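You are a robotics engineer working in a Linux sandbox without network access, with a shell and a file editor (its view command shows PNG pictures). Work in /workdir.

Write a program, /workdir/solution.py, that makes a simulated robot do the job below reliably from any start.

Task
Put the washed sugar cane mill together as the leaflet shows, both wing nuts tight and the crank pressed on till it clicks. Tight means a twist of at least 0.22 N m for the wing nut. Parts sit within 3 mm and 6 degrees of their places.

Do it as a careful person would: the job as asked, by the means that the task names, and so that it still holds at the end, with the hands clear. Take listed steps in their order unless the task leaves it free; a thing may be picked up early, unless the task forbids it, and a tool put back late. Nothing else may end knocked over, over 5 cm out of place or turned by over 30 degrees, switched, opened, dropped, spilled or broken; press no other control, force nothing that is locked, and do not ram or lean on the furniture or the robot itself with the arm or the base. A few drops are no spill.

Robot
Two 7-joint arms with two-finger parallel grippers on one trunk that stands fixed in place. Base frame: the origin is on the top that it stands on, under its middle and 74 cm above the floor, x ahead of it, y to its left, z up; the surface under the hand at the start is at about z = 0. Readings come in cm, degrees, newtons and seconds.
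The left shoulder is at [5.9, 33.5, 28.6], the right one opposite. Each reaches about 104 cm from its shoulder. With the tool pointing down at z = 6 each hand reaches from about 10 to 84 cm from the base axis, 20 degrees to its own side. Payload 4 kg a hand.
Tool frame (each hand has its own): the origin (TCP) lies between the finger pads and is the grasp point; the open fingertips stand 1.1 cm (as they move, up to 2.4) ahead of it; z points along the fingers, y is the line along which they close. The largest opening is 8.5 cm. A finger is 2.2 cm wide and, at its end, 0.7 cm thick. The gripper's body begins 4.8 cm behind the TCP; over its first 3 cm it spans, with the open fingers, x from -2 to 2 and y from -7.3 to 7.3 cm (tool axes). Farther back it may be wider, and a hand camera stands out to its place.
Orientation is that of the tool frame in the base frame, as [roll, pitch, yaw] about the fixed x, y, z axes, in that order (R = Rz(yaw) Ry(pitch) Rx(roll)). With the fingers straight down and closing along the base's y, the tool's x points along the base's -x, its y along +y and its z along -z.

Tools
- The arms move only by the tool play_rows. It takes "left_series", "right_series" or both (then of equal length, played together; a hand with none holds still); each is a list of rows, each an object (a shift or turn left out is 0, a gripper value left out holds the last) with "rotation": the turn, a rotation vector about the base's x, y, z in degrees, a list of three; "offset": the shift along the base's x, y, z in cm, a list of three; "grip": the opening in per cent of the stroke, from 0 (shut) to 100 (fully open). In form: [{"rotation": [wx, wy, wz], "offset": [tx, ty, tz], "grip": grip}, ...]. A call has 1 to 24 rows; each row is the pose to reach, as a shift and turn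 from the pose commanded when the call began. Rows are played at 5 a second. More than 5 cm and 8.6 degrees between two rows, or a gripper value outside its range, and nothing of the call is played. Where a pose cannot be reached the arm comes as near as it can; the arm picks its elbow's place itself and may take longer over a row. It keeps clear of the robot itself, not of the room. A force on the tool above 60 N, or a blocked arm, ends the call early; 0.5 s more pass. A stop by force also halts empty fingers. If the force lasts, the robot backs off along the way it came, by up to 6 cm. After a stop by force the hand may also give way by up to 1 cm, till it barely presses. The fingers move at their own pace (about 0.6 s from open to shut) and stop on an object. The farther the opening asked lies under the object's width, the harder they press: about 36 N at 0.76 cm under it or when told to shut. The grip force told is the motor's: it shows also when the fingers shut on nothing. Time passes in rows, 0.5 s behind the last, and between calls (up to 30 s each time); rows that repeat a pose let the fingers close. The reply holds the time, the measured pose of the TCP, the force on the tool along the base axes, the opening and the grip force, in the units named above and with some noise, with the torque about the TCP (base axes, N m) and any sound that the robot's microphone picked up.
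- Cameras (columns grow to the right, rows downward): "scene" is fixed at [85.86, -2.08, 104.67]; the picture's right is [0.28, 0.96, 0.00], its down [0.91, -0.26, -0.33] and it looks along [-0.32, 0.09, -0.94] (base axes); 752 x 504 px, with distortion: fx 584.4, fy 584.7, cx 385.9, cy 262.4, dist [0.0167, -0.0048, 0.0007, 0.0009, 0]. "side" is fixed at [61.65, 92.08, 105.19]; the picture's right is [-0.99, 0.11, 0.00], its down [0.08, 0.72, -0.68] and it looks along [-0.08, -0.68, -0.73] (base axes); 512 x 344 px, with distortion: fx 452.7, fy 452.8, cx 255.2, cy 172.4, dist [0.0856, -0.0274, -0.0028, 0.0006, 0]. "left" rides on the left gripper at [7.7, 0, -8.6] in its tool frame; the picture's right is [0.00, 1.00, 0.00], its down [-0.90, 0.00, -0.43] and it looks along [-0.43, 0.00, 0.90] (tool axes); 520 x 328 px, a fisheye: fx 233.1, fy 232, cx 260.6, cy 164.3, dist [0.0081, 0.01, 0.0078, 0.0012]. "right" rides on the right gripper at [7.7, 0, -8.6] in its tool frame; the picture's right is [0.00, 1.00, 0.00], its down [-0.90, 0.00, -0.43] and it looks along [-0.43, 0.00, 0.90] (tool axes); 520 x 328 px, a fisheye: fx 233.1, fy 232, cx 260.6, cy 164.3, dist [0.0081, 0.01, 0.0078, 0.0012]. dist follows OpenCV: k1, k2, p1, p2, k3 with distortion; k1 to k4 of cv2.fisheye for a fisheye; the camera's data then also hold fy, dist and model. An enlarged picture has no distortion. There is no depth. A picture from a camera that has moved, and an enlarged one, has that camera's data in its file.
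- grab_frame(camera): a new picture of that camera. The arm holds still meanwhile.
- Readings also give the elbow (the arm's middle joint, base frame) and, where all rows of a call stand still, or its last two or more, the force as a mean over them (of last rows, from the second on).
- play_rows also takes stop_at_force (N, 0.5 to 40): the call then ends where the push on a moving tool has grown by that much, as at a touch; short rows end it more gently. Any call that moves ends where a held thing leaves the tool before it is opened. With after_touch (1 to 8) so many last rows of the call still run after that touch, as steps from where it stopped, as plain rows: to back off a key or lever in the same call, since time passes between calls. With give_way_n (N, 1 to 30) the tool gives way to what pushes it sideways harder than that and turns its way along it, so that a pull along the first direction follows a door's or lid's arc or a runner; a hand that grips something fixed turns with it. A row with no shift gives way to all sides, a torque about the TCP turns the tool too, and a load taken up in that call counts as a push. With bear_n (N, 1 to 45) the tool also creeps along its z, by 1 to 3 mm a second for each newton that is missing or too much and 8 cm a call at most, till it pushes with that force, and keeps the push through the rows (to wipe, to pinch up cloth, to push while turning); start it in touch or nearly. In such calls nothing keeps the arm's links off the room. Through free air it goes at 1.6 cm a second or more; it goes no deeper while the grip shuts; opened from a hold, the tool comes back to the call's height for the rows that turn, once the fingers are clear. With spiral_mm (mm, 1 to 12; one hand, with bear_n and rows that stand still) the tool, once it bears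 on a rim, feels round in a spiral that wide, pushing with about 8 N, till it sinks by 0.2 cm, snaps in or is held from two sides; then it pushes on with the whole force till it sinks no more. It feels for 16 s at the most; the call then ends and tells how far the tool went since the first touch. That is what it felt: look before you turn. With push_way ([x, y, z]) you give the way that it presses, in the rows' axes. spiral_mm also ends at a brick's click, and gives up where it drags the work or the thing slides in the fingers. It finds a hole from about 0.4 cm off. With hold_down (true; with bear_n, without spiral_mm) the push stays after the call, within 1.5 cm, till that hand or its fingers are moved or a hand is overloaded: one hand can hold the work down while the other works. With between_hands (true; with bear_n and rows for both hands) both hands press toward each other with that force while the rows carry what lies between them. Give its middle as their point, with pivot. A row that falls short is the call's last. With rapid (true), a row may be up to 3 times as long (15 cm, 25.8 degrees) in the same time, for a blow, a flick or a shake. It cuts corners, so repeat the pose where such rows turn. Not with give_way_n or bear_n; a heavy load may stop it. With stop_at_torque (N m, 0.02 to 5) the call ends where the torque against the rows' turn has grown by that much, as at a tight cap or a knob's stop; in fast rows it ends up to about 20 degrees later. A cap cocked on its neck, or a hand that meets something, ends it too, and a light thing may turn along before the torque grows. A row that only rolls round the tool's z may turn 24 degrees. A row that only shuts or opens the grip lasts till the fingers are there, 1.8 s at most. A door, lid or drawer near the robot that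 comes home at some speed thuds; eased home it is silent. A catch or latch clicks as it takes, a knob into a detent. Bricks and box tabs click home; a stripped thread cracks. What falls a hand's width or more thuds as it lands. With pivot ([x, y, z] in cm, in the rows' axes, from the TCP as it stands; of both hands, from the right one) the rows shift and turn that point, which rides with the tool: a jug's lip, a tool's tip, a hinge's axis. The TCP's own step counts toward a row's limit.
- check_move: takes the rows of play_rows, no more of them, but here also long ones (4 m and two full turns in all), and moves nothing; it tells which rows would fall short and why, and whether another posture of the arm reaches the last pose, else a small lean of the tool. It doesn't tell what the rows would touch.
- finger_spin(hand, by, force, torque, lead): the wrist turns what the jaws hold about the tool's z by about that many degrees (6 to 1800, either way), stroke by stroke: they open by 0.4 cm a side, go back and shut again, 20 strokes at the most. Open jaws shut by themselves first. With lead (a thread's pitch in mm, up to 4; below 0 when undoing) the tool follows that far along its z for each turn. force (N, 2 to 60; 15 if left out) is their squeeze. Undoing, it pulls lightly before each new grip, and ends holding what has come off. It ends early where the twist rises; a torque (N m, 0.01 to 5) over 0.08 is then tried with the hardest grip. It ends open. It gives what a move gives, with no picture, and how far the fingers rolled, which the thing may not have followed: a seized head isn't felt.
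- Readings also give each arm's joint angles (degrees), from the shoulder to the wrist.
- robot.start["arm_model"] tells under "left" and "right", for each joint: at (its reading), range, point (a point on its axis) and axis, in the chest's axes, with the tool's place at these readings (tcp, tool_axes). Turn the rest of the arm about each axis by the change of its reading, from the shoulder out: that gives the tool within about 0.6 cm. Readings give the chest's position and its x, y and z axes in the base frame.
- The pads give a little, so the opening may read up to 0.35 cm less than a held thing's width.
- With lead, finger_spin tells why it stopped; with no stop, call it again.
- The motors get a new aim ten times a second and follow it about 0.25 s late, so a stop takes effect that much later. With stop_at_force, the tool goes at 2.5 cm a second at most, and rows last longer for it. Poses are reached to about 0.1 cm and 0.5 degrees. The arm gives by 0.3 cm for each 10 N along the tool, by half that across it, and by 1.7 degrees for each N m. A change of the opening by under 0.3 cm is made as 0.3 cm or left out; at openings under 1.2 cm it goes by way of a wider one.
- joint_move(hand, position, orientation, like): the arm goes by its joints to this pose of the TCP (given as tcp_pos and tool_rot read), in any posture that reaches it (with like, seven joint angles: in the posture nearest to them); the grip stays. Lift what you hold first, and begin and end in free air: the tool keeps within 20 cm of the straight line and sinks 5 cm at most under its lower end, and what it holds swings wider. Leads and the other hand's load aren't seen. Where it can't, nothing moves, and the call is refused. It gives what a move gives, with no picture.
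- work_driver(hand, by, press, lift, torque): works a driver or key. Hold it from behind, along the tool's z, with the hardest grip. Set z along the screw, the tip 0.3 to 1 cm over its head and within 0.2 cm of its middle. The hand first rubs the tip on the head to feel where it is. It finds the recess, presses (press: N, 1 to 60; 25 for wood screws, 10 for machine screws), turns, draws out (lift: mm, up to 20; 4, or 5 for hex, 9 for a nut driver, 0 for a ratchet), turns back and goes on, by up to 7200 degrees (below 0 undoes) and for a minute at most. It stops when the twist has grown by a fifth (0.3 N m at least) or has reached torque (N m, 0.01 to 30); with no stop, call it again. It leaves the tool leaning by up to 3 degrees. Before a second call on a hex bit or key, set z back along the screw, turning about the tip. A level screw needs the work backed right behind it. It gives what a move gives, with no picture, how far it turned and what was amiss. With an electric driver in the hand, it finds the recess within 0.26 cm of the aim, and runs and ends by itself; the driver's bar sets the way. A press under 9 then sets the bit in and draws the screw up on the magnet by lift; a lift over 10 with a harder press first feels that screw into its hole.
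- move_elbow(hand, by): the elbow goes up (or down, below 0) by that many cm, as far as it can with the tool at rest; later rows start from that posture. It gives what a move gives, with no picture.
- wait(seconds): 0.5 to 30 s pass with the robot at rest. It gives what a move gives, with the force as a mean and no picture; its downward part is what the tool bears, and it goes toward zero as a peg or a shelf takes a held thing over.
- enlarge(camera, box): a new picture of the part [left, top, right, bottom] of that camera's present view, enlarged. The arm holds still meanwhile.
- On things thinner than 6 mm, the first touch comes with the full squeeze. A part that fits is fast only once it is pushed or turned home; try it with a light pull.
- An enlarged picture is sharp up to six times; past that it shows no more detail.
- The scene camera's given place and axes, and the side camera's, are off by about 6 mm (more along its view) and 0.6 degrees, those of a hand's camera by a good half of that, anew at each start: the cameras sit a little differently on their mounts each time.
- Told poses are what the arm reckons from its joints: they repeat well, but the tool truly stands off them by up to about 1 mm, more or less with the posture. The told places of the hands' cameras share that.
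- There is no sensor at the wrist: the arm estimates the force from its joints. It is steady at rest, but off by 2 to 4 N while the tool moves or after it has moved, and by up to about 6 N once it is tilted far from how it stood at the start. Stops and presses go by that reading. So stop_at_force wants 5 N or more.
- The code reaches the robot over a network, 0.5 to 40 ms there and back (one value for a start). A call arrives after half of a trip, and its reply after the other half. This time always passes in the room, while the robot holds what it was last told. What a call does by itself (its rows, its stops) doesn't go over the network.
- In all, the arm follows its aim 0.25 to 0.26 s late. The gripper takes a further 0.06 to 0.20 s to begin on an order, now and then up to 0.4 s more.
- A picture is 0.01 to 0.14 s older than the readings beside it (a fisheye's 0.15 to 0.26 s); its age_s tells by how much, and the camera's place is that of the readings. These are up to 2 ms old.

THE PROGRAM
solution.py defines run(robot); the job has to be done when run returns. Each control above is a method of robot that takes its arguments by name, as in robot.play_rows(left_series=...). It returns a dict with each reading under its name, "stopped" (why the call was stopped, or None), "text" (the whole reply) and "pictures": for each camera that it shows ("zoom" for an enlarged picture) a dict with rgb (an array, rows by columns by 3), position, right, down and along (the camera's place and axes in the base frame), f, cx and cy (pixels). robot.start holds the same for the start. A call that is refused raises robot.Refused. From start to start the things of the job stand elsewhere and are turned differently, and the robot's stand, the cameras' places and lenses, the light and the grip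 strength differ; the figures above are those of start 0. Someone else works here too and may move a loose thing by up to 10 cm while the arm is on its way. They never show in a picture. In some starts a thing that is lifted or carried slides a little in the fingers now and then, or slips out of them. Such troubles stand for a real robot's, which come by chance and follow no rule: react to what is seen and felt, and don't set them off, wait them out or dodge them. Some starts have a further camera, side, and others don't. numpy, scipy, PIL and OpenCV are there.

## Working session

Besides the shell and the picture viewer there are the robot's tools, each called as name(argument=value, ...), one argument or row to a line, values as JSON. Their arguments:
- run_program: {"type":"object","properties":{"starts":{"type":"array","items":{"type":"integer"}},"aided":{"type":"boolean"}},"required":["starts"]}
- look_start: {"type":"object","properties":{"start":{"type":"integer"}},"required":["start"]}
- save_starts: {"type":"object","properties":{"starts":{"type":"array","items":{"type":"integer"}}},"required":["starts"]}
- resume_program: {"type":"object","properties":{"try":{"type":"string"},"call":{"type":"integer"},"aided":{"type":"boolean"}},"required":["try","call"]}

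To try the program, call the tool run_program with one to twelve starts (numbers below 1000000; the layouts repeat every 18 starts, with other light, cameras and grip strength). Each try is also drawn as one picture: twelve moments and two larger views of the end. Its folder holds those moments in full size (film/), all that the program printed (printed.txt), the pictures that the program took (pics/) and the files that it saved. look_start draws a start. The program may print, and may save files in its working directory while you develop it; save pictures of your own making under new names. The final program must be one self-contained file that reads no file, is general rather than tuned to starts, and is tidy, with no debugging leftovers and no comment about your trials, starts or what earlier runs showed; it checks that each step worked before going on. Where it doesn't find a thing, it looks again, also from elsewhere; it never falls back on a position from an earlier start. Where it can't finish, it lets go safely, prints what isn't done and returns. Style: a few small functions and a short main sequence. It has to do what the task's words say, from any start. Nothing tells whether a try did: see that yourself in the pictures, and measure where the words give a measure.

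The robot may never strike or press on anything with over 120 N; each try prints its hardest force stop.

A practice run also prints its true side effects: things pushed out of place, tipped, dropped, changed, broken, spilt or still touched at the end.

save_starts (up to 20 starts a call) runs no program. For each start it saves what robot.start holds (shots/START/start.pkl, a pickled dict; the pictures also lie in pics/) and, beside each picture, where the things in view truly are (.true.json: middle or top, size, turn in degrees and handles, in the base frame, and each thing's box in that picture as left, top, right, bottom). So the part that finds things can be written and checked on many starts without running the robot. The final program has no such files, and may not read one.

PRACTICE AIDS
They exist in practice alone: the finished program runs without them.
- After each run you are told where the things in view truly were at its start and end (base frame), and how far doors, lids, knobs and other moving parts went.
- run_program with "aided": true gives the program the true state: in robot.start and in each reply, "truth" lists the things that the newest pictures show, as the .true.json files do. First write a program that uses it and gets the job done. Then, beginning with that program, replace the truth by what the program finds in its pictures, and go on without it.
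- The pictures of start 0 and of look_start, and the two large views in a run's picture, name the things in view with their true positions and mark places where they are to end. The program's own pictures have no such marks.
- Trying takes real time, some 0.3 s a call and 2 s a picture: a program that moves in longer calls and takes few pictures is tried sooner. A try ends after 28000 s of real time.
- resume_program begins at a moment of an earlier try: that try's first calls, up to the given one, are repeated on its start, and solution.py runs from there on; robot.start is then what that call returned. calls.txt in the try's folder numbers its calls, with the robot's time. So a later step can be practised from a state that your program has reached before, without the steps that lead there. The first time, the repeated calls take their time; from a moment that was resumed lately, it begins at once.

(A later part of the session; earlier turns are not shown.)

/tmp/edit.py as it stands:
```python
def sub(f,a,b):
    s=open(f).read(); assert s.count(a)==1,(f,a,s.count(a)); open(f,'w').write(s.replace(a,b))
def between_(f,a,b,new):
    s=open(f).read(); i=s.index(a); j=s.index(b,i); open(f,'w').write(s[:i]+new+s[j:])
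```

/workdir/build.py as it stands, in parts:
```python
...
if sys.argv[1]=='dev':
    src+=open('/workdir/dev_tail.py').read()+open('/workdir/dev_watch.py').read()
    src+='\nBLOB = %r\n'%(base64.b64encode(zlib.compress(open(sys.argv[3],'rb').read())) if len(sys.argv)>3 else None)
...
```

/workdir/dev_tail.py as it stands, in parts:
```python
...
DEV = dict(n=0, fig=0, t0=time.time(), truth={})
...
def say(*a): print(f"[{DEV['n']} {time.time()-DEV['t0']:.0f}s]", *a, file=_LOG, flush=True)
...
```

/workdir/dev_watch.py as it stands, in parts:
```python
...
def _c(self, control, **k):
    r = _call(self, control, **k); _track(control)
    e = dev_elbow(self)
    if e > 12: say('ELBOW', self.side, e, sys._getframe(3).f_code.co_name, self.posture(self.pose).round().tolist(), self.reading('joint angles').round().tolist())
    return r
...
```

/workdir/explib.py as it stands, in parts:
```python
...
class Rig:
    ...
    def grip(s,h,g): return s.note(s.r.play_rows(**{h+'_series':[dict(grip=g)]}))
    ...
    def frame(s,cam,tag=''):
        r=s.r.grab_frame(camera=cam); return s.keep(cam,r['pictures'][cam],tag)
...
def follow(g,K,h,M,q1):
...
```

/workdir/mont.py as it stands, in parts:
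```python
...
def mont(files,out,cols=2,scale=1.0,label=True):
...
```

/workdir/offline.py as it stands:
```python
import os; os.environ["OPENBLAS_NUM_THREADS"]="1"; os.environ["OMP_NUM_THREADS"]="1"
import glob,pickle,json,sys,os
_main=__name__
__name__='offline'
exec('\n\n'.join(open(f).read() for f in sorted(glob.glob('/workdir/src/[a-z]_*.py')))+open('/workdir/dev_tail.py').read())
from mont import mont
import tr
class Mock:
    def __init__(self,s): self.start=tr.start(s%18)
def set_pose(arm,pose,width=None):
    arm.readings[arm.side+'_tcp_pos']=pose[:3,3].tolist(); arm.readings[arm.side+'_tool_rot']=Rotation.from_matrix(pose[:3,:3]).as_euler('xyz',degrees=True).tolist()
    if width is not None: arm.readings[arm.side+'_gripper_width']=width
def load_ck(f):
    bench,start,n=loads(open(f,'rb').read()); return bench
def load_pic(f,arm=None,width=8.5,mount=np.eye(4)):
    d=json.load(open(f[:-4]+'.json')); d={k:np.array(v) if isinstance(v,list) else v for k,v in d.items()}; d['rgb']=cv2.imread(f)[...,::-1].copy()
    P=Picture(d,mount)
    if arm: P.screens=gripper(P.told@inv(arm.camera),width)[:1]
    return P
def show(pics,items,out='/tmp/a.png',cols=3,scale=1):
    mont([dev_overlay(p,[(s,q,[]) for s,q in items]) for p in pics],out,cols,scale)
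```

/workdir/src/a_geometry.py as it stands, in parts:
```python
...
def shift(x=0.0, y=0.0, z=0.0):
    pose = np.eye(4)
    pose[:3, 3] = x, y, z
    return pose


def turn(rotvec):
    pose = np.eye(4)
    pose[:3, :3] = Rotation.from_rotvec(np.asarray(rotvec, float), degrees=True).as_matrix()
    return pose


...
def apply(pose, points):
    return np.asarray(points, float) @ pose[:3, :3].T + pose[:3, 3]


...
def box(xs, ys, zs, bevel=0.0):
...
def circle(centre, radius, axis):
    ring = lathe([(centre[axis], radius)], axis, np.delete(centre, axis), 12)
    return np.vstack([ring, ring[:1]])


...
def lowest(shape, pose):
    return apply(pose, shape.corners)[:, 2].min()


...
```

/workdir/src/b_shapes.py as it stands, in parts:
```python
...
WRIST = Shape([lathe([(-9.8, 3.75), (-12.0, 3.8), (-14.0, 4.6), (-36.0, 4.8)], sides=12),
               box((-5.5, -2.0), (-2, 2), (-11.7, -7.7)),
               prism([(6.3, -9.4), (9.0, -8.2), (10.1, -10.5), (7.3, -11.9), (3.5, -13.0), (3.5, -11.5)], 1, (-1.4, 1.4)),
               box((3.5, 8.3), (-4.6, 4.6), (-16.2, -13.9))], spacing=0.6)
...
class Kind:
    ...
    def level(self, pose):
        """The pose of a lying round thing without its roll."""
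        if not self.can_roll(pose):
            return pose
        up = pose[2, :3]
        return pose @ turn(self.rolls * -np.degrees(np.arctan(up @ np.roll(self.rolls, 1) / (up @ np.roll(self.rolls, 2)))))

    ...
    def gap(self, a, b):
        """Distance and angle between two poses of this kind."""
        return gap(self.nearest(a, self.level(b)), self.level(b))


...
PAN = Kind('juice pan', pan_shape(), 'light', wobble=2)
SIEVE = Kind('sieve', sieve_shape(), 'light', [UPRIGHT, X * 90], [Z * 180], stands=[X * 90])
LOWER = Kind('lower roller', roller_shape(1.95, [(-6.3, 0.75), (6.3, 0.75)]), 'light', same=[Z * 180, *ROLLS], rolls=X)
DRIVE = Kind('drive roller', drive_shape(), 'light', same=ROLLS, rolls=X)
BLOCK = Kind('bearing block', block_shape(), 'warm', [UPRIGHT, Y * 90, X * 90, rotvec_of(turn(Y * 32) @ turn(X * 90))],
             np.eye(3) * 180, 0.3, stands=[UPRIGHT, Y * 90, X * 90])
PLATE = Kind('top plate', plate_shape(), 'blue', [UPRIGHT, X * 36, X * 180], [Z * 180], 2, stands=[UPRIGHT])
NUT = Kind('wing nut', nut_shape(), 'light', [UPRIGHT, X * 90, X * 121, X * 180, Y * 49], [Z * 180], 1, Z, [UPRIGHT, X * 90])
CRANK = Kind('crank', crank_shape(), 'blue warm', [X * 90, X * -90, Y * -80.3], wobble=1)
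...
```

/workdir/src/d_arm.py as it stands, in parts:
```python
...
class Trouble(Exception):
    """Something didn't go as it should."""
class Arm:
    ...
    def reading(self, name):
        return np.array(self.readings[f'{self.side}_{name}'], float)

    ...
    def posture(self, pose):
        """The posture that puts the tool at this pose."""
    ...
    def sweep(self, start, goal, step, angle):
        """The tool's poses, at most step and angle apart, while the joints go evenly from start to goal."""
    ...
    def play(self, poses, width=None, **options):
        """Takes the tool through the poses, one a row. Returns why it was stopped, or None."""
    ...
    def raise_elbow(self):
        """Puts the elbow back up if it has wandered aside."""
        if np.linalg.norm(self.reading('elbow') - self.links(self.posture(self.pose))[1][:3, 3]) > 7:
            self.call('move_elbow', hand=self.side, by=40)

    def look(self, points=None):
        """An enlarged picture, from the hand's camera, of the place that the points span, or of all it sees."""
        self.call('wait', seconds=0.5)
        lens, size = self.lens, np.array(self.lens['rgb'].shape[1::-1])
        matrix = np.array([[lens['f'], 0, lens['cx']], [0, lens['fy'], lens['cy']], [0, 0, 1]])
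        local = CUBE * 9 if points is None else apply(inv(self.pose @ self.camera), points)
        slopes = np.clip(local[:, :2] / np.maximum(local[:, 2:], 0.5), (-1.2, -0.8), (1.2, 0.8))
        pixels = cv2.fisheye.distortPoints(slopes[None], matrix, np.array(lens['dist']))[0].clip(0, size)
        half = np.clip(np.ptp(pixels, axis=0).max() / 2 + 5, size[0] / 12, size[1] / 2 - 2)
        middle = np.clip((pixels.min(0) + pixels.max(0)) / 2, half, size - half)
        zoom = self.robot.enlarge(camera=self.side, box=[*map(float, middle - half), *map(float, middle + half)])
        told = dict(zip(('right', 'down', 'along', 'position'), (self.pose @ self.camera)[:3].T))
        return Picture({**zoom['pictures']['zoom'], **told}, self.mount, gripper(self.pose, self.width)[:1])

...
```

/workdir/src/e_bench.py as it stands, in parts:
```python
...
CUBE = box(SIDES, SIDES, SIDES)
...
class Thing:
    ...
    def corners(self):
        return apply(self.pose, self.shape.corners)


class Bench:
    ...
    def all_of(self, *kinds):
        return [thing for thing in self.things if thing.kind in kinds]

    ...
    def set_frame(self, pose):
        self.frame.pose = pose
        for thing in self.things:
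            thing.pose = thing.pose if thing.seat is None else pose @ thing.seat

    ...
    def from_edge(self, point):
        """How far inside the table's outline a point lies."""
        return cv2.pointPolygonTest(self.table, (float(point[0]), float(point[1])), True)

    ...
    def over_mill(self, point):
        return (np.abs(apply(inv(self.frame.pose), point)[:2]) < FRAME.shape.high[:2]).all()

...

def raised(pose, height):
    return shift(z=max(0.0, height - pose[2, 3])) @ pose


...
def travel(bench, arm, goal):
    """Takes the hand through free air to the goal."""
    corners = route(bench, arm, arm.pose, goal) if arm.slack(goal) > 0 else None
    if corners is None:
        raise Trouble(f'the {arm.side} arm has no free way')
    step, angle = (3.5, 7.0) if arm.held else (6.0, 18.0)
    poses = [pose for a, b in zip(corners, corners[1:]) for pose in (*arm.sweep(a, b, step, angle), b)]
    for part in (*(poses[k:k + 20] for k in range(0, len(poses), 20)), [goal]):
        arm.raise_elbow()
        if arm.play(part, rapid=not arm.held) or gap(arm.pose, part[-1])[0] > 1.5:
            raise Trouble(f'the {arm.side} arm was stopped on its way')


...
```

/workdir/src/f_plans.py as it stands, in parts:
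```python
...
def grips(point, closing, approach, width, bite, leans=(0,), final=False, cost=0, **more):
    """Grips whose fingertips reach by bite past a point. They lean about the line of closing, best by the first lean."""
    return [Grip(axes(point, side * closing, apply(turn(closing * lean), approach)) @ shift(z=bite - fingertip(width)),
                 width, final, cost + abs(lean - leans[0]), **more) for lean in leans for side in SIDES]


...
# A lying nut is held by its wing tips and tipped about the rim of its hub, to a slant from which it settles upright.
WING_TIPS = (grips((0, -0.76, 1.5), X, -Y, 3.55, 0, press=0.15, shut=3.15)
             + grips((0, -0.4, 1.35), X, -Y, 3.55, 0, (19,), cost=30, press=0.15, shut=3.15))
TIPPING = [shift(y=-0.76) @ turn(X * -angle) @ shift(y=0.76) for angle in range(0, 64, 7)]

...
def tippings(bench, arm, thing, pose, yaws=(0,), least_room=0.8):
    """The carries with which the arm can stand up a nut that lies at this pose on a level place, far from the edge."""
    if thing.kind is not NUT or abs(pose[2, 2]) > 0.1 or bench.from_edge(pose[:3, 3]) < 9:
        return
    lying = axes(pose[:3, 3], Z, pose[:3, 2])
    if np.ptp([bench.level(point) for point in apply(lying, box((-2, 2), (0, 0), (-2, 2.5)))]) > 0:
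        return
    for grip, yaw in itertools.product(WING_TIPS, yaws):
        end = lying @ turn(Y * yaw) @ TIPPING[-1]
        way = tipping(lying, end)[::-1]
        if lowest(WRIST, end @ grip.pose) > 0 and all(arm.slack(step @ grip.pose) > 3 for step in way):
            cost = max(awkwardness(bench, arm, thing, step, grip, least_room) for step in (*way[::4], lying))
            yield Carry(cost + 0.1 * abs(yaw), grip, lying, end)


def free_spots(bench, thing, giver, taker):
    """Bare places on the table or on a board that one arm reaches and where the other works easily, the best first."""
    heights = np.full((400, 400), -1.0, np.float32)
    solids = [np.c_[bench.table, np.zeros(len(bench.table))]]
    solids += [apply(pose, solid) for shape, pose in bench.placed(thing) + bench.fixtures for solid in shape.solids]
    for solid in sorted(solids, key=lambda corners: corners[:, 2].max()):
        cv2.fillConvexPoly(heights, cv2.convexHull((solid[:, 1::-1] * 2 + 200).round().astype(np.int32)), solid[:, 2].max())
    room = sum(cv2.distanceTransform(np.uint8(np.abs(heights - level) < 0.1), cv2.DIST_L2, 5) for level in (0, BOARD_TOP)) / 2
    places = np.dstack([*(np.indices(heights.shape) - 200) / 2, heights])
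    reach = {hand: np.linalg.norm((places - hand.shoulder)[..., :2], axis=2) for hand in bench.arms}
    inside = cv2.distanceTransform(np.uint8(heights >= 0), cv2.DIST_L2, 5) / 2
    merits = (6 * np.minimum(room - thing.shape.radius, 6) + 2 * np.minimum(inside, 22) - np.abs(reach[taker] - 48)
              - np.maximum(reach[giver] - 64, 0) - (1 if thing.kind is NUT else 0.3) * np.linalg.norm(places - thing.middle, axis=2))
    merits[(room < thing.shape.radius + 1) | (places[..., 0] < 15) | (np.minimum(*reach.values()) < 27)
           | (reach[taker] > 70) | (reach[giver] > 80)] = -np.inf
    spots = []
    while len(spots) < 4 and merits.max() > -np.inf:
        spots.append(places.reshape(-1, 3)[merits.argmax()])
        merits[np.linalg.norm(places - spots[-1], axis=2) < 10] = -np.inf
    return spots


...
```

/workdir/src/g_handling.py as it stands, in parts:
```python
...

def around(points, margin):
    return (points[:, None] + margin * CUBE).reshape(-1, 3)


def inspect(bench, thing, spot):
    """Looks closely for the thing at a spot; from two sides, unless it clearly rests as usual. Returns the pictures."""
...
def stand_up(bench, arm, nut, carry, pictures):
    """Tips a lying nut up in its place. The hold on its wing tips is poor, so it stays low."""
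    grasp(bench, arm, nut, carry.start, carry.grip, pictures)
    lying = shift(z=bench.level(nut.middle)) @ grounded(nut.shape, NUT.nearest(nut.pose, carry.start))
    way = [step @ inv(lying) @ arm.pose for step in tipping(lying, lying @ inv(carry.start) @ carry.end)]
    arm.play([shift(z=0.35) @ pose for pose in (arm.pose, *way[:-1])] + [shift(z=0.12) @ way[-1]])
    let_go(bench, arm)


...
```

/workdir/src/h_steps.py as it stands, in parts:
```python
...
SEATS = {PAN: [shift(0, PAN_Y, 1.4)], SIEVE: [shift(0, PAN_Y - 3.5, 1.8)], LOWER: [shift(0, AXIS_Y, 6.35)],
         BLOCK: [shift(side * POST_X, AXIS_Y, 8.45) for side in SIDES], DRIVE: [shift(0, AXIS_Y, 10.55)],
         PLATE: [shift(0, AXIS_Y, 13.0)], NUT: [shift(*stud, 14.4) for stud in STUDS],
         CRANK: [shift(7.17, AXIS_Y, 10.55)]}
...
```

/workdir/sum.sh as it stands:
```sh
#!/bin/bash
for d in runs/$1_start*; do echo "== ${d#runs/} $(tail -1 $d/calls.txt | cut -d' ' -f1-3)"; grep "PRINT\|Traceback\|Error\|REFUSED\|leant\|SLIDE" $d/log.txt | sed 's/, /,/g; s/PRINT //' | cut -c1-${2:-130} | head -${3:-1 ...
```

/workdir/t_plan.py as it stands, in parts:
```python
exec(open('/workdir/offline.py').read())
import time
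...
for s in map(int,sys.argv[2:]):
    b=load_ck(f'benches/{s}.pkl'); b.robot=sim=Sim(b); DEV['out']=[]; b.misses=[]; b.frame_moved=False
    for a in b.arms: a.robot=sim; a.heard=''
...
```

```bash
cd /workdir && for s in 70 61 72 62 67 59; do echo "== $s"; grep "PRINT\|plan \|shut to\|stood\|SLIDE\|ELBOW\|leant\|left the\|Trace\|Error" runs/039_start$s/log.txt | sed 's/, /,/g; s/wing nut //; s/ pick.*//; s/ F \[.*\] w/ w/; s/ [0-9]*s\]/]/' | cut -c1-130; done
```

```text
== 70
[1] ELBOW left 25.3 survey [3.0,6.0,83.0,-0.0,91.0,-177.0] [119.0,-39.0,70.0,85.0,38.0,106.0,139.0]
[18] ELBOW right 23.4 go [17.0,43.0,61.0,25.0,82.0,-107.0] [-8.0,68.0,-89.0,59.0,47.0,90.0,65.0]
[53] ELBOW left 14.9 go [-13.0,40.0,66.0,-24.0,82.0,112.0] [-11.0,51.0,-56.0,65.0,15.0,80.0,86.0]
[86] PRINT nut at [54.2,49.1,1.5] tilt 90 1 views
[86] plan left grip 2 final False
[88] ELBOW left 14.0 go [19.0,42.0,91.0,-0.0,47.0,73.0] [-42.0,49.0,-42.0,90.0,38.0,55.0,44.0]
[95]    shut to 2.07 [1.9,-0.6,0.8]
[112] PRINT nut at [49.7,18.2,0.7] tilt 89 2 views
[112] plan left grip 99 final True
[114] ELBOW left 29.2 go [-9.0,47.0,84.0,-12.0,63.0,148.0] [-24.0,76.0,-81.0,82.0,57.0,84.0,96.0]
[121]     play_rows stopped in row 1 (left hand): the held thing left the tool; the commanded pose is now the measured one
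[121]    shut to 3.2 [-0.2,-1.4,1.8]
[122] ELBOW left 22.5 g [-49.0,48.0,125.0,94.0,43.0,9.0] [85.0,61.0,52.0,126.0,4.0,0.0,91.0]
[123] ELBOW left 22.5 _set_width [-49.0,48.0,125.0,94.0,43.0,9.0] [85.0,61.0,52.0,126.0,4.0,0.0,91.0]
[124] ELBOW left 22.3 let_go [-54.0,43.0,126.0,85.0,44.0,15.0] [92.0,56.0,56.0,128.0,4.0,7.0,91.0]
[124] stood up [14.5,2.04,3.67,27.2,-1.6,29.9] w 4.79 roll 15.0 elbow 22.3 221.9
[125] ELBOW left 22.3 _set_width [-54.0,43.0,126.0,85.0,44.0,15.0] [92.0,56.0,56.0,128.0,4.0,7.0,91.0]
[135] PRINT nut at [48.9,17.3,0.7] tilt 90 2 views
[135] plan left grip 99 final True
[137] ELBOW left 20.2 go [-4.0,39.0,104.0,-28.0,43.0,118.0] [-28.0,54.0,-55.0,103.0,33.0,44.0,63.0]
[144]     play_rows stopped in row 1 (left hand): the held thing left the tool; the commanded pose is now the measured one
[144]    shut to 3.16 [0.4,-0.8,2.8]
[145] ELBOW left 24.9 g [-49.0,48.0,129.0,106.0,43.0,5.0] [87.0,64.0,56.0,130.0,30.0,-10.0,71.0]
[146] ELBOW left 25.0 _set_width [-49.0,48.0,129.0,106.0,43.0,5.0] [87.0,64.0,56.0,130.0,30.0,-10.0,72.0]
[147] ELBOW left 23.2 let_go [-54.0,42.0,131.0,97.0,43.0,11.0] [93.0,57.0,57.0,132.0,30.0,-3.0,72.0]
[147] stood up [13.62,2.43,3.67,26.6,-4.5,20.9] w 4.76 roll 11.0 elbow 23.2 264.8
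[148] ELBOW left 23.3 _set_width [-54.0,42.0,131.0,97.0,43.0,10.0] [93.0,57.0,57.0,132.0,30.0,-4.0,72.0]
[149] ELBOW left 17.6 go [-54.0,42.0,131.0,97.0,43.0,10.0] [86.0,51.0,46.0,132.0,-70.0,-10.0,173.0]
[150] ELBOW left 31.4 go [-20.0,24.0,116.0,-3.0,30.0,13.0] [71.0,56.0,90.0,118.0,-69.0,72.0,76.0]
[160] PRINT nut at [50.0,16.3,0.7] tilt 89 2 views
[160] plan left grip 2 final False
[168]    shut to 2.11 [0.8,-1.1,2.8]
[180] PRINT nut at [49.6,18.4,0.7] tilt 90 1 views
[180] plan left grip 99 final True
[182] ELBOW left 23.4 go [-8.0,48.0,84.0,-14.0,64.0,148.0] [-23.0,67.0,-66.0,82.0,42.0,75.0,104.0]
[189]    shut to 3.47 [-0.8,-1.0,6.4]
[190]     play_rows stopped in row 3 (left hand): the held thing left the tool; the commanded pose is now the measured one
[192] stood up [15.68,-2.84,5.27,87.7,-6.1,24.7] w 4.73 roll 147.0 elbow 5.6 336.5
[203] PRINT nut at [54.3,44.4,1.4] tilt 91 2 views
[203] plan left grip 2 final False
[212]    shut to 2.11 [-1.2,-1.4,1.6]
[224] PRINT nut at [40.7,19.5,0.7] tilt 90 1 views
[224] plan left grip 99 final True
[226] ELBOW left 28.8 go [-3.0,36.0,113.0,-26.0,43.0,136.0] [-38.0,62.0,-72.0,111.0,49.0,55.0,65.0]
[230] PRINT upright: the has moved
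[236] PRINT nut at [40.7,19.6,0.7] tilt 89 1 views
[236] plan left grip 99 final True
[245]    shut to 3.6 [1.6,-1.2,4.6]
[246] ELBOW left 17.9 g [-57.0,51.0,112.0,50.0,55.0,18.0] [86.0,60.0,44.0,113.0,6.0,38.0,61.0]
[247] ELBOW left 17.8 _set_width [-57.0,51.0,112.0,50.0,55.0,18.0] [85.0,60.0,44.0,113.0,6.0,38.0,61.0]
[248] ELBOW left 17.4 let_go [-60.0,48.0,109.0,44.0,60.0,23.0] [90.0,56.0,45.0,110.0,6.0,45.0,61.0]
[248] stood up [16.18,9.08,3.45,21.9,14.0,19.2] w 4.76 roll 23.0 elbow 17.4 422.9
[249] ELBOW left 17.4 _set_width [-60.0,48.0,109.0,44.0,60.0,23.0] [90.0,56.0,45.0,110.0,6.0,45.0,61.0]
[254] PRINT nut at [39.3,17.8,1.1] tilt 0 1 views
[254] plan left grip 0 final True
== 61
[1] ELBOW left 15.2 survey [-12.0,17.0,69.0,-0.0,94.0,168.0] [-26.0,32.0,-73.0,67.0,31.0,101.0,142.0]
[18] ELBOW right 26.8 go [9.0,31.0,85.0,27.0,70.0,-107.0] [-28.0,58.0,-85.0,83.0,38.0,74.0,55.0]
[75] PRINT nut at [60.9,30.4,1.5] tilt 91 1 views
[75] plan left grip 3 final False
[77] ELBOW left 16.9 go [-3.0,46.0,81.0,0.0,53.0,-87.0] [31.0,56.0,55.0,82.0,-47.0,67.0,-53.0]
[81] PRINT upright: the has moved
[96] PRINT nut at [63.6,25.4,1.5] tilt 90 1 views
[96] plan left grip 99 final True
[104]    shut to 3.52 [1.0,-1.0,4.9]
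[105] ELBOW left 26.5 g [22.0,70.0,73.0,-61.0,78.0,145.0] [-50.0,94.0,-72.0,72.0,19.0,59.0,96.0]
[106] ELBOW left 26.4 _set_width [22.0,71.0,73.0,-61.0,78.0,145.0] [-50.0,94.0,-72.0,72.0,19.0,59.0,96.0]
[107] ELBOW left 25.6 let_go [25.0,69.0,71.0,-57.0,82.0,143.0] [-52.0,92.0,-73.0,69.0,18.0,64.0,97.0]
[107] stood up [36.61,0.03,3.14,27.1,-12.7,-85.6] w 4.75 roll 143.0 elbow 25.6 181.9
[108] ELBOW left 25.4 _set_width [25.0,70.0,70.0,-57.0,82.0,143.0] [-52.0,92.0,-73.0,69.0,18.0,65.0,97.0]
[113] PRINT nut at [62.5,26.4,1.9] tilt 0 1 views
[113] plan left grip 0 final True
[119] PRINT nut at [59.5,41.0,0.8] tilt 90 1 views
[119] plan left grip 99 final True
[127]    shut to 3.6 [0.0,-1.5,2.9]
[130] stood up [51.15,7.49,2.36,24.3,-15.0,-60.0] w 4.75 roll 142.0 elbow 1.7 217.2
[135] PRINT nut at [60.3,42.4,1.1] tilt 0 1 views
[135] plan left grip 0 final True
== 72
[18] ELBOW right 27.9 go [16.0,34.0,78.0,25.0,76.0,-112.0] [-18.0,64.0,-90.0,77.0,43.0,83.0,60.0]
[31] ELBOW right 15.1 go [60.0,35.0,78.0,-25.0,76.0,113.0] [91.0,44.0,58.0,79.0,-12.0,73.0,-84.0]
[51] ELBOW left 15.2 go [-18.0,34.0,78.0,-25.0,75.0,110.0] [-10.0,45.0,-54.0,77.0,11.0,71.0,82.0]
[74] PRINT nut at [30.6,30.7,1.5] tilt 90 1 views
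[74] plan left grip 7 final False
[82]    shut to 2.13 [0.4,1.6,0.8]
[84]     play_rows heard: thud stopped in row 17 (left hand): the held thing left the tool; the commanded pose is now the measured
[84] PRINT upright: the has left the fingers
[89] PRINT nut at [26.8,-0.9,0.7] tilt 89 1 views
[89] plan right grip 12 final False
[99]    shut to 2.13 [2.9,-1.8,0.0]
[117] PRINT nut at [53.6,-40.0,0.8] tilt 92 2 views
[117] plan right grip 99 final True
[119] ELBOW right 27.7 go [-23.0,45.0,91.0,24.0,55.0,-129.0] [-58.0,70.0,-74.0,89.0,49.0,67.0,72.0]
[126]    shut to 3.21 [4.5,-1.1,2.7]
[129] stood up [-35.95,7.01,3.59,15.7,-38.5,-169.8] w 4.71 roll -32.0 elbow 8.3 259.0
[140] PRINT nut at [53.5,-39.3,0.8] tilt 90 2 views
[140] plan right grip 99 final True
[149]    shut to 3.21 [1.5,-0.2,5.1]
[152] stood up [-36.24,6.3,3.51,-11.5,38.9,171.0] w 4.71 roll -29.0 elbow 5.0 296.6
[162] PRINT nut at [53.7,-38.8,0.7] tilt 91 2 views
[162] plan right grip 99 final True
[170]    shut to 2.91 [3.4,-0.6,6.1]
[172] PRINT upright: the is not between the fingers
[177] PRINT nut at [53.9,-38.6,0.7] tilt 90 1 views
[177] plan right grip 2 final False
[185]    shut to 2.13 [3.9,-0.6,1.5]
[187]     play_rows stopped in row 1 (right hand): the held thing left the tool; the commanded pose is now the measured one
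[187] PRINT upright: the has left the fingers
[197] PRINT nut at [53.9,-36.8,0.8] tilt 89 2 views
[197] plan right grip 99 final True
[199] ELBOW right 15.3 go [-4.0,40.0,98.0,1.0,43.0,-134.0] [-31.0,49.0,-44.0,97.0,41.0,52.0,99.0]
[206]    shut to 3.51 [3.9,1.1,5.3]
[207] ELBOW right 14.0 g [-35.0,72.0,73.0,48.0,85.0,-151.0] [-53.0,79.0,-37.0,72.0,-16.0,72.0,130.0]
[208] ELBOW right 13.9 _set_width [-35.0,72.0,73.0,48.0,85.0,-151.0] [-53.0,79.0,-37.0,72.0,-16.0,72.0,130.0]
[209] ELBOW right 12.9 let_go [-39.0,71.0,67.0,46.0,91.0,-148.0] [-55.0,78.0,-36.0,67.0,-16.0,79.0,129.0]
[209] stood up [-41.06,11.47,2.31,27.0,10.7,77.9] w 4.77 roll -148.0 elbow 12.9 384.1
[210] ELBOW right 12.8 _set_width [-38.0,72.0,67.0,46.0,91.0,-148.0] [-55.0,78.0,-36.0,66.0,-16.0,79.0,128.0]
[215] PRINT nut at [54.6,-38.6,1.1] tilt 0 1 views
[215] plan right grip 0 final True
[222] PRINT nut at [25.3,28.9,1.4] tilt 90 1 views
[222] plan left grip 12 final False
[230]    shut to 2.13 [0.9,4.1,2.1]
[246] PRINT nut at [31.1,-5.8,0.7] tilt 90 1 views
[246] plan right grip 2 final False
[255]    shut to 2.13 [1.1,0.8,2.0]
[268] PRINT nut at [45.0,-38.4,0.7] tilt 90 1 views
[268] plan right grip 99 final True
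[270] ELBOW right 30.1 go [7.0,39.0,104.0,-21.0,50.0,142.0] [50.0,66.0,80.0,106.0,-50.0,68.0,-75.0]
[277]    shut to 2.97 [5.9,1.1,6.5]
[279] PRINT upright: the is not between the fingers
[281] ELBOW right 13.5 go [-10.0,26.0,109.0,5.0,47.0,47.0] [-42.0,35.0,-47.0,108.0,27.0,52.0,-77.0]
[285] PRINT nut at [45.0,-38.8,0.7] tilt 89 1 views
[285] plan right grip 2 final False
[293]    shut to 2.13 [1.1,1.2,0.6]
[305] PRINT nut at [45.0,-39.0,0.7] tilt 90 1 views
[305] plan right grip 99 final True
[307] ELBOW right 20.5 go [7.0,39.0,104.0,-21.0,50.0,140.0] [43.0,52.0,59.0,106.0,-32.0,54.0,-90.0]
[314]    shut to 3.21 [3.8,1.1,4.6]
[315] ELBOW right 17.5 g [-44.0,49.0,118.0,62.0,49.0,17.0] [-71.0,59.0,-39.0,117.0,-20.0,27.0,-54.0]
[316] ELBOW right 17.5 _set_width [-44.0,49.0,118.0,62.0,49.0,17.0] [-71.0,59.0,-39.0,117.0,-20.0,27.0,-54.0]
[317] ELBOW right 16.0 let_go [-49.0,45.0,116.0,54.0,53.0,22.0] [-75.0,54.0,-39.0,115.0,-20.0,35.0,-55.0]
[317] stood up [-36.64,22.25,3.54,23.9,12.7,14.3] w 4.8 roll 22.0 elbow 16.0 557.1
[318] ELBOW right 16.0 _set_width [-49.0,45.0,116.0,54.0,53.0,22.0] [-75.0,54.0,-39.0,115.0,-20.0,35.0,-55.0]
[323] PRINT nut at [44.6,-39.2,0.7] tilt 90 1 views
[323] plan right grip 99 final True
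[325] ELBOW right 25.9 go [5.0,39.0,103.0,-19.0,51.0,143.0] [45.0,60.0,71.0,105.0,-42.0,63.0,-84.0]
[332]    shut to 2.91 [2.4,0.2,7.3]
[334] PRINT upright: the is not between the fingers
[340] PRINT nut at [44.5,-39.5,0.7] tilt 90 1 views
[340] plan right grip 2 final False
[349]    shut to 2.13 [2.8,-1.0,2.4]
[362] PRINT nut at [51.5,-47.5,0.7] tilt 90 1 views
[362] plan right grip 99 final True
[371]    shut to 3.57 [1.1,1.1,6.5]
[374] stood up [-49.52,18.7,2.35,20.6,19.1,44.4] w 4.8 roll -145.0 elbow 8.3 635.1
[380] PRINT nut at [51.5,-49.5,1.1] tilt 0 1 views
[380] plan right grip 0 final True
== 62
[18] ELBOW right 20.3 go [25.0,45.0,58.0,24.0,87.0,-113.0] [1.0,65.0,-80.0,56.0,39.0,91.0,77.0]
[92] PRINT nut at [48.5,49.3,1.5] tilt 90 2 views
[92] plan left grip 12 final False
[102] PRINT upright: something is in the way
[107] PRINT nut at [48.5,49.3,1.5] tilt 89 1 views
[107] plan left grip 12 final False
[109] ELBOW left 13.3 go [21.0,36.0,103.0,-0.0,40.0,30.0] [-46.0,44.0,-40.0,102.0,36.0,48.0,-2.0]
[116]    shut to 3.23 [-1.3,-2.7,0.9]
[133] PRINT nut at [47.0,49.5,1.5] tilt 89 2 views
[133] plan left grip 3 final False
[141]    shut to 2.11 [-0.4,0.2,0.8]
[158] PRINT nut at [47.1,49.4,1.6] tilt 89 2 views
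[158] plan left grip 3 final False
[166]    shut to 2.11 [1.5,-0.9,1.1]
[183] PRINT nut at [47.2,49.4,1.5] tilt 91 2 views
[183] plan left grip 3 final False
[191]    shut to 2.11 [-0.1,1.2,1.3]
[208] PRINT nut at [47.1,49.5,1.6] tilt 91 2 views
[208] plan left grip 3 final False
[216]    shut to 2.11 [-0.2,-1.9,-0.2]
[233] PRINT nut at [55.5,53.8,1.5] tilt 89 2 views
[233] plan left grip 3 final False
[242]    shut to 2.11 [0.3,-1.3,0.1]
[259] PRINT nut at [53.5,47.0,1.4] tilt 89 2 views
[259] plan left grip 99 final True
[261] ELBOW left 19.3 go [3.0,40.0,99.0,27.0,43.0,-108.0] [31.0,52.0,58.0,101.0,-35.0,46.0,-54.0]
[268]     play_rows stopped in row 1 (left hand): the held thing left the tool; the commanded pose is now the measured one
[268]    shut to 3.17 [0.6,1.9,-0.8]
[271] stood up [41.04,-11.89,4.52,25.2,-20.8,-114.1] w 4.77 roll -38.0 elbow 6.5 474.5
[281] PRINT nut at [54.0,47.7,1.4] tilt 90 2 views
[281] plan left grip 99 final True
[283] ELBOW left 15.8 go [17.0,41.0,93.0,-0.0,47.0,107.0] [-44.0,51.0,-47.0,91.0,42.0,57.0,73.0]
[284] ELBOW left 18.2 go [16.0,41.0,94.0,0.0,45.0,123.0] [-46.0,53.0,-52.0,92.0,48.0,59.0,85.0]
[291]    shut to 3.52 [1.4,-0.9,2.3]
[294] stood up [42.58,-12.32,3.1,24.8,-18.2,-109.2] w 4.8 roll 141.0 elbow 9.8 510.0
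[300] PRINT nut at [54.1,49.6,1.9] tilt 0 1 views
[300] plan left grip 0 final True
== 67
[18] ELBOW right 28.5 go [13.0,33.0,80.0,25.0,76.0,-115.0] [-21.0,64.0,-91.0,78.0,43.0,84.0,62.0]
[84] PRINT nut at [23.8,27.5,1.5] tilt 90 1 views
[84] plan right grip 4 final False
[95]    shut to 2.13 [0.9,0.3,4.1]
[110] PRINT nut at [46.3,11.7,0.7] tilt 89 1 views
[110] plan left grip 99 final True
[112] ELBOW left 21.6 go [-27.0,38.0,103.0,-1.0,40.0,124.0] [-7.0,54.0,-59.0,101.0,54.0,58.0,77.0]
[119]    shut to 3.51 [-1.5,2.2,4.2]
[120] ELBOW left 14.0 g [2.0,73.0,69.0,-42.0,91.0,152.0] [-19.0,80.0,-39.0,68.0,-10.0,80.0,130.0]
[121] ELBOW left 14.0 _set_width [2.0,73.0,68.0,-42.0,91.0,152.0] [-19.0,80.0,-39.0,67.0,-10.0,80.0,130.0]
[122] ELBOW left 12.6 let_go [4.0,73.0,62.0,-40.0,97.0,149.0] [-20.0,80.0,-39.0,61.0,-9.0,88.0,130.0]
[122] stood up [16.91,-10.13,2.31,3.2,-33.3,-127.7] w 4.75 roll 149.0 elbow 12.6 227.3
[123] ELBOW left 12.6 _set_width [4.0,73.0,62.0,-40.0,97.0,149.0] [-20.0,80.0,-39.0,61.0,-9.0,87.0,130.0]
[128] PRINT nut at [47.8,13.0,1.1] tilt 0 1 views
[128] plan left grip 1 final True
[134] PRINT nut at [21.2,36.2,0.7] tilt 90 1 views
[134] plan right grip 4 final False
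[146]    shut to 2.13 [0.3,1.5,1.6]
[148]     play_rows stopped in row 7 (right hand): the held thing left the tool; the commanded pose is now the measured one
[148] PRINT upright: the has left the fingers
[156] PRINT nut at [25.0,25.6,1.5] tilt 120 1 views
[156] plan left grip 12 final False
[164]    shut to 3.59 [-1.0,-3.3,1.7]
[179] PRINT nut at [28.8,-3.8,0.8] tilt 90 1 views
[179] plan right grip 3 final False
[187]    shut to 2.13 [-2.0,0.9,1.6]
[189] SLIDE [-0.03,0.05,0.22] down in tool [-0.0,-0.0,1.0] at [29.0,-4.0,5.0] -163.0 90 go
[189] ELBOW right 14.3 go [52.0,33.0,121.0,1.0,26.0,-145.0] [23.0,41.0,-41.0,120.0,47.0,36.0,99.0]
[207] PRINT nut at [28.6,-3.9,0.8] tilt 91 2 views
[207] plan right grip 99 final True
[209] ELBOW right 20.7 go [67.0,35.0,109.0,-20.0,49.0,107.0] [106.0,49.0,62.0,110.0,-31.0,53.0,-55.0]
[210] ELBOW right 20.1 go [69.0,38.0,108.0,-21.0,49.0,145.0] [105.0,51.0,58.0,109.0,-29.0,52.0,-94.0]
[217]     play_rows stopped in row 1 (right hand): the held thing left the tool; the commanded pose is now the measured one
[217]    shut to 3.16 [0.4,1.7,-0.2]
[218] ELBOW right 20.4 g [14.0,48.0,124.0,66.0,47.0,11.0] [-17.0,60.0,-44.0,122.0,-12.0,22.0,-62.0]
[219] ELBOW right 20.4 _set_width [14.0,48.0,124.0,66.0,47.0,11.0] [-17.0,60.0,-44.0,122.0,-12.0,22.0,-62.0]
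[220] ELBOW right 19.6 let_go [9.0,44.0,122.0,57.0,51.0,17.0] [-22.0,56.0,-46.0,121.0,-11.0,30.0,-63.0]
[220] stood up [0.7,16.14,3.69,14.6,25.2,79.5] w 4.75 roll 17.0 elbow 19.6 397.6
[221] ELBOW right 19.5 _set_width [9.0,44.0,122.0,57.0,51.0,17.0] [-22.0,56.0,-46.0,121.0,-11.0,30.0,-63.0]
[226] PRINT nut at [28.4,-4.4,0.7] tilt 92 1 views
[226] plan right grip 99 final True
[228] ELBOW right 20.2 go [68.0,39.0,106.0,-19.0,51.0,148.0] [103.0,52.0,58.0,108.0,-30.0,56.0,-100.0]
[235]     play_rows stopped in row 1 (right hand): the held thing left the tool; the commanded pose is now the measured one
[235]    shut to 3.16 [0.6,1.0,0.0]
[236] ELBOW right 18.8 g [16.0,50.0,115.0,50.0,53.0,17.0] [-12.0,60.0,-42.0,114.0,-6.0,36.0,-60.0]
[237] ELBOW right 18.8 _set_width [16.0,50.0,115.0,51.0,53.0,17.0] [-12.0,60.0,-42.0,114.0,-6.0,36.0,-60.0]
[238] ELBOW right 17.9 let_go [13.0,46.0,112.0,44.0,58.0,22.0] [-16.0,56.0,-43.0,111.0,-6.0,44.0,-59.0]
[238] stood up [0.64,15.64,3.71,11.9,27.9,94.6] w 4.75 roll 22.0 elbow 17.9 426.0
[239] ELBOW right 17.9 _set_width [13.0,46.0,112.0,44.0,58.0,22.0] [-16.0,56.0,-43.0,111.0,-6.0,44.0,-59.0]
[244] PRINT nut at [28.0,-5.1,0.7] tilt 90 1 views
[244] plan right grip 99 final True
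[246] ELBOW right 20.5 go [68.0,37.0,110.0,-20.0,47.0,144.0] [105.0,50.0,60.0,112.0,-31.0,52.0,-92.0]
[253]     play_rows stopped in row 1 (right hand): the held thing left the tool; the commanded pose is now the measured one
[253]    shut to 3.16 [-0.6,0.4,0.5]
[254] ELBOW right 19.9 g [12.0,48.0,127.0,69.0,46.0,6.0] [-19.0,60.0,-43.0,126.0,-19.0,19.0,-54.0]
[255] ELBOW right 19.9 _set_width [12.0,48.0,127.0,69.0,46.0,6.0] [-19.0,60.0,-43.0,126.0,-19.0,19.0,-54.0]
[256] ELBOW right 18.2 let_go [7.0,43.0,125.0,59.0,50.0,14.0] [-23.0,54.0,-43.0,124.0,-18.0,28.0,-55.0]
[256] stood up [-0.13,17.16,3.63,14.9,24.7,77.7] w 4.81 roll 14.0 elbow 18.2 454.1
== 59
[18] ELBOW right 16.4 go [24.0,50.0,48.0,23.0,91.0,-112.0] [4.0,65.0,-74.0,47.0,36.0,94.0,83.0]
[54] ELBOW left 12.2 go [-8.0,29.0,86.0,-26.0,70.0,107.0] [-18.0,37.0,-45.0,85.0,0.0,66.0,85.0]
[77] PRINT nut at [55.2,50.3,0.7] tilt 89 1 views
[77] plan left grip 2 final False
[79] ELBOW left 17.6 go [19.0,44.0,88.0,1.0,49.0,-67.0] [11.0,54.0,55.0,89.0,-47.0,63.0,-30.0]
[86]    shut to 2.08 [0.5,-0.3,3.5]
[98] PRINT nut at [49.4,54.0,0.7] tilt 90 1 views
[98] plan left grip 99 final True
[100] ELBOW left 25.8 go [40.0,42.0,97.0,-26.0,47.0,118.0] [-76.0,64.0,-68.0,96.0,47.0,56.0,58.0]
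[107]    shut to 3.33 [-0.7,-0.2,9.2]
[108]     play_rows stopped in row 1 (left hand): the held thing left the tool; the commanded pose is now the measured one
[110] stood up [46.82,-7.49,5.04,42.4,89.2,71.0] w 4.75 roll 119.0 elbow 6.4 184.3
[115] PRINT nut at [51.2,50.6,0.7] tilt 90 1 views
[115] plan left grip 99 final True
[123]    shut to 3.53 [-1.2,0.3,4.3]
[126] stood up [48.66,-7.87,2.39,18.0,-22.6,-64.8] w 4.75 roll 147.0 elbow 6.6 205.4
[131] PRINT nut at [50.2,52.3,1.1] tilt 0 1 views
[131] plan left grip 0 final True
[136] PRINT nut at [58.5,38.0,1.5] tilt 91 1 views
[136] plan left grip 3 final False
[144]    shut to 2.11 [1.0,-0.4,2.4]
[158] PRINT nut at [40.9,53.3,0.7] tilt 91 1 views
[158] plan left grip 99 final True
[160] ELBOW left 34.9 go [12.0,37.0,111.0,29.0,42.0,-130.0] [34.0,71.0,88.0,112.0,-59.0,66.0,-46.0]
[167]     play_rows stopped in row 1 (left hand): the held thing left the tool; the commanded pose is now the measured one
[167]    shut to 3.14 [0.0,0.5,3.6]
[168] ELBOW left 15.0 g [61.0,53.0,102.0,-43.0,60.0,-25.0] [-83.0,60.0,-36.0,101.0,-10.0,48.0,-54.0]
[169] ELBOW left 15.0 _set_width [61.0,53.0,102.0,-43.0,60.0,-25.0] [-83.0,60.0,-36.0,101.0,-10.0,48.0,-54.0]
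[170] ELBOW left 14.0 let_go [64.0,50.0,99.0,-39.0,65.0,-28.0] [-85.0,57.0,-35.0,98.0,-10.0,55.0,-54.0]
[170] stood up [51.84,2.58,3.72,20.3,-19.8,-49.7] w 4.75 roll -28.0 elbow 14.0 270.3
[171] ELBOW left 14.0 _set_width [64.0,50.0,99.0,-39.0,65.0,-28.0] [-85.0,57.0,-35.0,98.0,-10.0,55.0,-54.0]
[181] PRINT nut at [40.7,55.4,0.6] tilt 91 2 views
[181] plan left grip 99 final True
[183] ELBOW left 29.3 go [20.0,43.0,96.0,17.0,56.0,-147.0] [20.0,68.0,79.0,98.0,-50.0,75.0,-87.0]
[190]    shut to 3.43 [1.3,-1.1,8.2]
[191]     play_rows stopped in row 3 (left hand): the held thing left the tool; the commanded pose is now the measured one
[193] stood up [49.17,0.54,5.17,91.6,-17.3,-45.5] w 4.72 roll -142.0 elbow 4.3 307.2
[203] PRINT nut at [40.4,55.6,0.6] tilt 90 2 views
[203] plan left grip 99 final True
[212]    shut to 3.43 [0.4,-0.7,7.9]
[213]     play_rows stopped in row 3 (left hand): the held thing left the tool; the commanded pose is now the measured one
[215] stood up [49.42,0.97,5.25,89.8,-23.0,-52.4] w 4.75 roll -136.0 elbow 5.1 340.1
[226] PRINT nut at [40.1,56.2,0.8] tilt 91 2 views
[226] plan left grip 3 final False
[235]    shut to 2.11 [1.4,-0.5,4.1]
```

```bash
cd /workdir && python3 - <<'E'
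exec(open('/tmp/edit.py').read())
f='src/f_plans.py'
between_(f,"WING_TIPS = (grips","TIPPING = [","WING_TIPS = grips((0, -0.76, 1.5), X, -Y, 3.55, 0, press=0.15, shut=3.15)\n")
sub(f,"apply(lying, box((-2, 2), (0, 0), (-2, 2.5)))]) > 0:","around(apply(lying, [-Z, 2 * Z]), 0.8 + least_room)]) > 0:")
sub(f,"if lowest(WRIST, end @ grip.pose) > 0 and all(","if (end @ grip.pose)[2, 0] > 0 and all(")
sub('src/g_handling.py','''def around(points, margin):
    return (points[:, None] + margin * CUBE).reshape(-1, 3)


''','')
sub('src/e_bench.py','''def raised(pose, height):''','''def around(points, margin):
    return (points[:, None] + margin * CUBE).reshape(-1, 3)


def raised(pose, height):''')
sub('src/e_bench.py','''    poses = [pose for a, b in zip(corners, corners[1:]) for pose in (*arm.sweep(a, b, step, angle), b)]
    for part in (*(poses[k:k + 20] for k in range(0, len(poses), 20)), [goal]):
        arm.raise_elbow()
        if arm.play(part, rapid=not arm.held) or gap(arm.pose, part[-1])[0] > 1.5:
            raise Trouble(f'the {arm.side} arm was stopped on its way')
''','''    arm.follow([pose for a, b in zip(corners, corners[1:]) for pose in (*arm.sweep(a, b, step, angle), b)], not arm.held)
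    arm.follow([goal], not arm.held)
''')
sub('src/d_arm.py','''    def look(self, points=None):''','''    def follow(self, poses, rapid=False):
        """Takes the tool through free air, in stretches: the elbow wanders as the wrist turns."""
        wrist = np.array([self.posture(pose)[[3, 5]] for pose in (self.pose, *poses)])
        strain = np.cumsum(np.maximum(np.abs(np.diff(wrist, axis=0)).max(1), 3)) // 66
        for stretch in np.split(np.array(poses), np.flatnonzero(np.diff(strain)) + 1):
            self.raise_elbow()
            if self.play(stretch, rapid=rapid) or gap(self.pose, stretch[-1])[0] > 1.5:
                raise Trouble(f'the {self.side} arm was stopped on its way')

    def look(self, points=None):''')
sub('src/g_handling.py',"arm.play([shift(z=0.35) @ pose","arm.follow([shift(z=0.35) @ pose")
sub('dev_watch.py',"if e > 12: say('ELBOW', self.side, e, sys._getframe(3).f_code.co_name, self.posture(self.pose).round().tolist(), self.reading('joint angles').round().tolist())","if e > 15 and control == 'play_rows' and DEV['n'] > 3: say('ELBOW', self.side, e, sys._getframe(4).f_code.co_name, self.posture(self.pose).round().tolist(), self.reading('elbow').round().tolist())")
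E
(python3 t_plan.py NUT 0 2 3 4 5 6 7 8 > /tmp/p1.txt 2>&1 &  python3 t_plan.py NUT 9 10 11 12 13 14 15 16 17 > /tmp/p2.txt 2>&1; wait); cat /tmp/p1.txt /tmp/p2.txt | sed 's/ slack (\([0-9-]*\),.*/ s\1/' | cut -c1-260
```

```text
Still running in the background as job /tmp/bash_jobs.1000/48e0caf2cea1 (pid 11313).
```

```bash
sleep 120; cat /tmp/p1.txt /tmp/p2.txt | sed 's/ slack (\([0-9-]*\),.*/ s\1/' | cut -c1-260
```

```text
0 yaw 117 | nut l7@32,-5d37(77 11s) r2@44,-18d18(130) rT0/20(74) r1(48) | nut lP3.6@42,10d26(586 6s) l0(50) rows 525 s5
2 yaw 128 | nut lP2.2@30,-3d34(279 10s) r2@30,-5d1(57 16s) r2@30,-5d0(54 16s) r2@30,-5d0(54 16s) r2@30,-5d0(54 17s) r2@30,-5d0(54 17s) r2@30,-5d0(54 16s) r2@30,-5d0(54 16s) !!! the wing nut does not come to sit in its place @[29. -4.  1.] | nut lP2.0@28,-4d41(
3 yaw 165 | nut r4@45,15d23(147) lT0/-20(72) l0(44) | nut lP1.5@16,-4d37(333) r0(60) rows 510 s4
4 yaw 102 | nut lT0/40(77) l0(38) | nut l3@50,35d7(104) lT0/-20(70) l1(43) rows 395 s7
5 yaw 99 | nut l3@52,43d9(97) lT0/0(68) l0(38) | nut lT0/-60(65) l1(38) rows 408 s6
6 yaw 127 | nut lP1.5@28,-5d30(296 5s) r0(55) | nut lP2.2@29,-4d43(282 11s) r2@29,-6d1(60 17s) r2@29,-6d0(57 17s) r2@29,-6d0(57 17s) r2@29,-6d0(57 17s) r2@29,-6d0(57 17s) r2@29,-6d0(57 17s) r2@29,-6d0(57 16s) !!! the wing nut does not come to sit in its place 
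7 yaw 73 | nut l3@50,34d10(103) lT0/-20(70) l0(40) | nut lT0/60(64) l0(36) rows 401 s10
8 yaw 97 | nut l3@46,52d4(106) lT0/-0(69) l0(42) | nut l3@46,52d11(100) lT0/0(69) l1(42) rows 429 s7
9 yaw 140 | nut lP3.1@28,-6d33(326 10s) r2@28,-6d1(61 14s) r2@28,-6d0(60 13s) r2@28,-6d0(60 14s) r2@28,-6d0(60 14s) r2@28,-6d0(60 14s) r2@28,-6d0(60 15s) r2@28,-6d0(60 15s) !!! the wing nut does not come to sit in its place @[27. -6.  1.] | nut lP3.6@47,16d25(
10 yaw 126 | nut l4@29,-7d30(122 11s) r2@60,-23d34(109 3s) rT0/-0(65) r0(36) | nut lP2.2@31,-6d43(283 9s) r2@60,-23d33(107) rT0/-0(65) r0(36) rows 670 s5
11 yaw 125 | nut lP2.2@15,3d38(286 8s) lP2.2@16,3d1(243 10s) lP2.2@16,3d0(237 10s) lP2.2@16,3d0(237 10s) lP2.2@16,3d0(237 10s) lP2.2@16,3d0(237 11s) lP2.2@16,3d0(237 11s) lP2.2@16,3d0(237 11s) !!! the wing nut does not come to sit in its place @[15.  2.  1.] |
12 yaw 154 | nut lP2.2@30,-1d30(289 12s) r3@42,-17d20(132 3s) rT0/-20(77) r0(50) | nut lP2.7@33,-2d35(304 10s) r3@42,-17d18(137) rT0/-20(77) r0(54) rows 674 s3
13 yaw 110 | nut lP2.2@28,-6d33(284 11s) r2@59,-21d34(110 4s) rT0/-0(66) r0(36) | nut lP3.6@45,10d35(464 4s) l0(42) rows 544 s4
14 yaw 112 | nut lP2.2@46,40d9(488 3s) lT0/0(76) l0(46) | nut l0(42) rows 593 s3
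15 yaw 152 | nut lP2.2@33,-3d35(287 10s) r2@32,-3d1(50 16s) r2@32,-3d0(47 16s) r2@32,-3d0(47 16s) r2@32,-3d0(47 16s) r2@32,-3d0(47 16s) r2@32,-3d0(47 15s) r2@32,-3d0(47 15s) !!! the wing nut does not come to sit in its place @[32. -3.  1.] | nut lP2.2@33,-3d45
16 yaw 109 | nut l3@48,47d6(101) lT0/0(69) l0(42) | nut l7@53,43d2(152) lT0/0(65) l1(38) rows 464 s6
```

```bash
cd /workdir && pkill -f t_plan; python3 - <<'E'
exec(open('/tmp/edit.py').read())
f='src/f_plans.py'
sub(f,"while len(spots) < 4 and","while len(spots) < (12 if thing.kind is NUT else 4) and")
sub(f,"spots[-1], axis=2) < 10] = -np.inf","spots[-1], axis=2) < 8] = -np.inf")
sub(f,"for angle in range(0, 64, 7)]","for angle in range(0, 61, 6)]")
E
cat > /tmp/map.py <<'E'
exec(open('/workdir/offline.py').read())
ims=[]
for s in map(int,sys.argv[2:]):
    b=load_ck(f'benches/{s}.pkl'); b.misses=[]
    for kind in (PAN,SIEVE,LOWER,BLOCK,DRIVE,PLATE):
        for t,seat in zip(b.all_of(kind),SEATS[kind]): t.seat=seat
    b.set_frame(b.frame.pose)
    nut=b.all_of(NUT)[0]
    im=np.full((400,560,3),255,np.uint8)
    P=lambda p:(np.c_[280-p[:,1]*3.6, 370-p[:,0]*3.6]).round().astype(np.int32)
    cv2.polylines(im,[P(b.table[:,:2].reshape(-1,2))],True,(0,160,0))
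    for t in b.things:
        if t.seat is None: cv2.polylines(im,[cv2.convexHull(P(t.corners))],True,(255,0,0) if t.kind is NUT else (0,0,0),1+(t.kind is NUT))
    for x in range(12,85,3):
      for y in range(-66,67,3):
        p=np.array([x,y,0.]); 
        if b.from_edge(p)<9 or b.over_mill(p): continue
        p[2]=b.level(p)
        for k,a in enumerate(b.arms):
            if not 34<np.linalg.norm((p-a.shoulder)[:2])<72: continue
            ok=any(c.cost<np.inf for yaw in range(0,360,15) for c in tippings(b,a,nut,shift(*p)@turn(Z*yaw)@NUT.stands[1]))
            if ok: cv2.circle(im,tuple((P(p[None])[0]+[4*k-2,0]).tolist()),2,((0,0,255),(255,0,255))[k],-1)
    cv2.putText(im,str(s),(5,20),0,0.7,(0,0,0),2); ims.append(im)
mont(ims,sys.argv[1],3,1)
E
(timeout 550 python3 /tmp/map.py /tmp/m1.png 2 6 9 & timeout 550 python3 /tmp/map.py /tmp/m2.png 11 15 8; wait); python3 -c "
import cv2,numpy as np
cv2.imwrite('/tmp/a.png',np.vstack([cv2.imread('/tmp/m1.png'),cv2.imread('/tmp/m2.png')]))"
```

```text
(no output)
```

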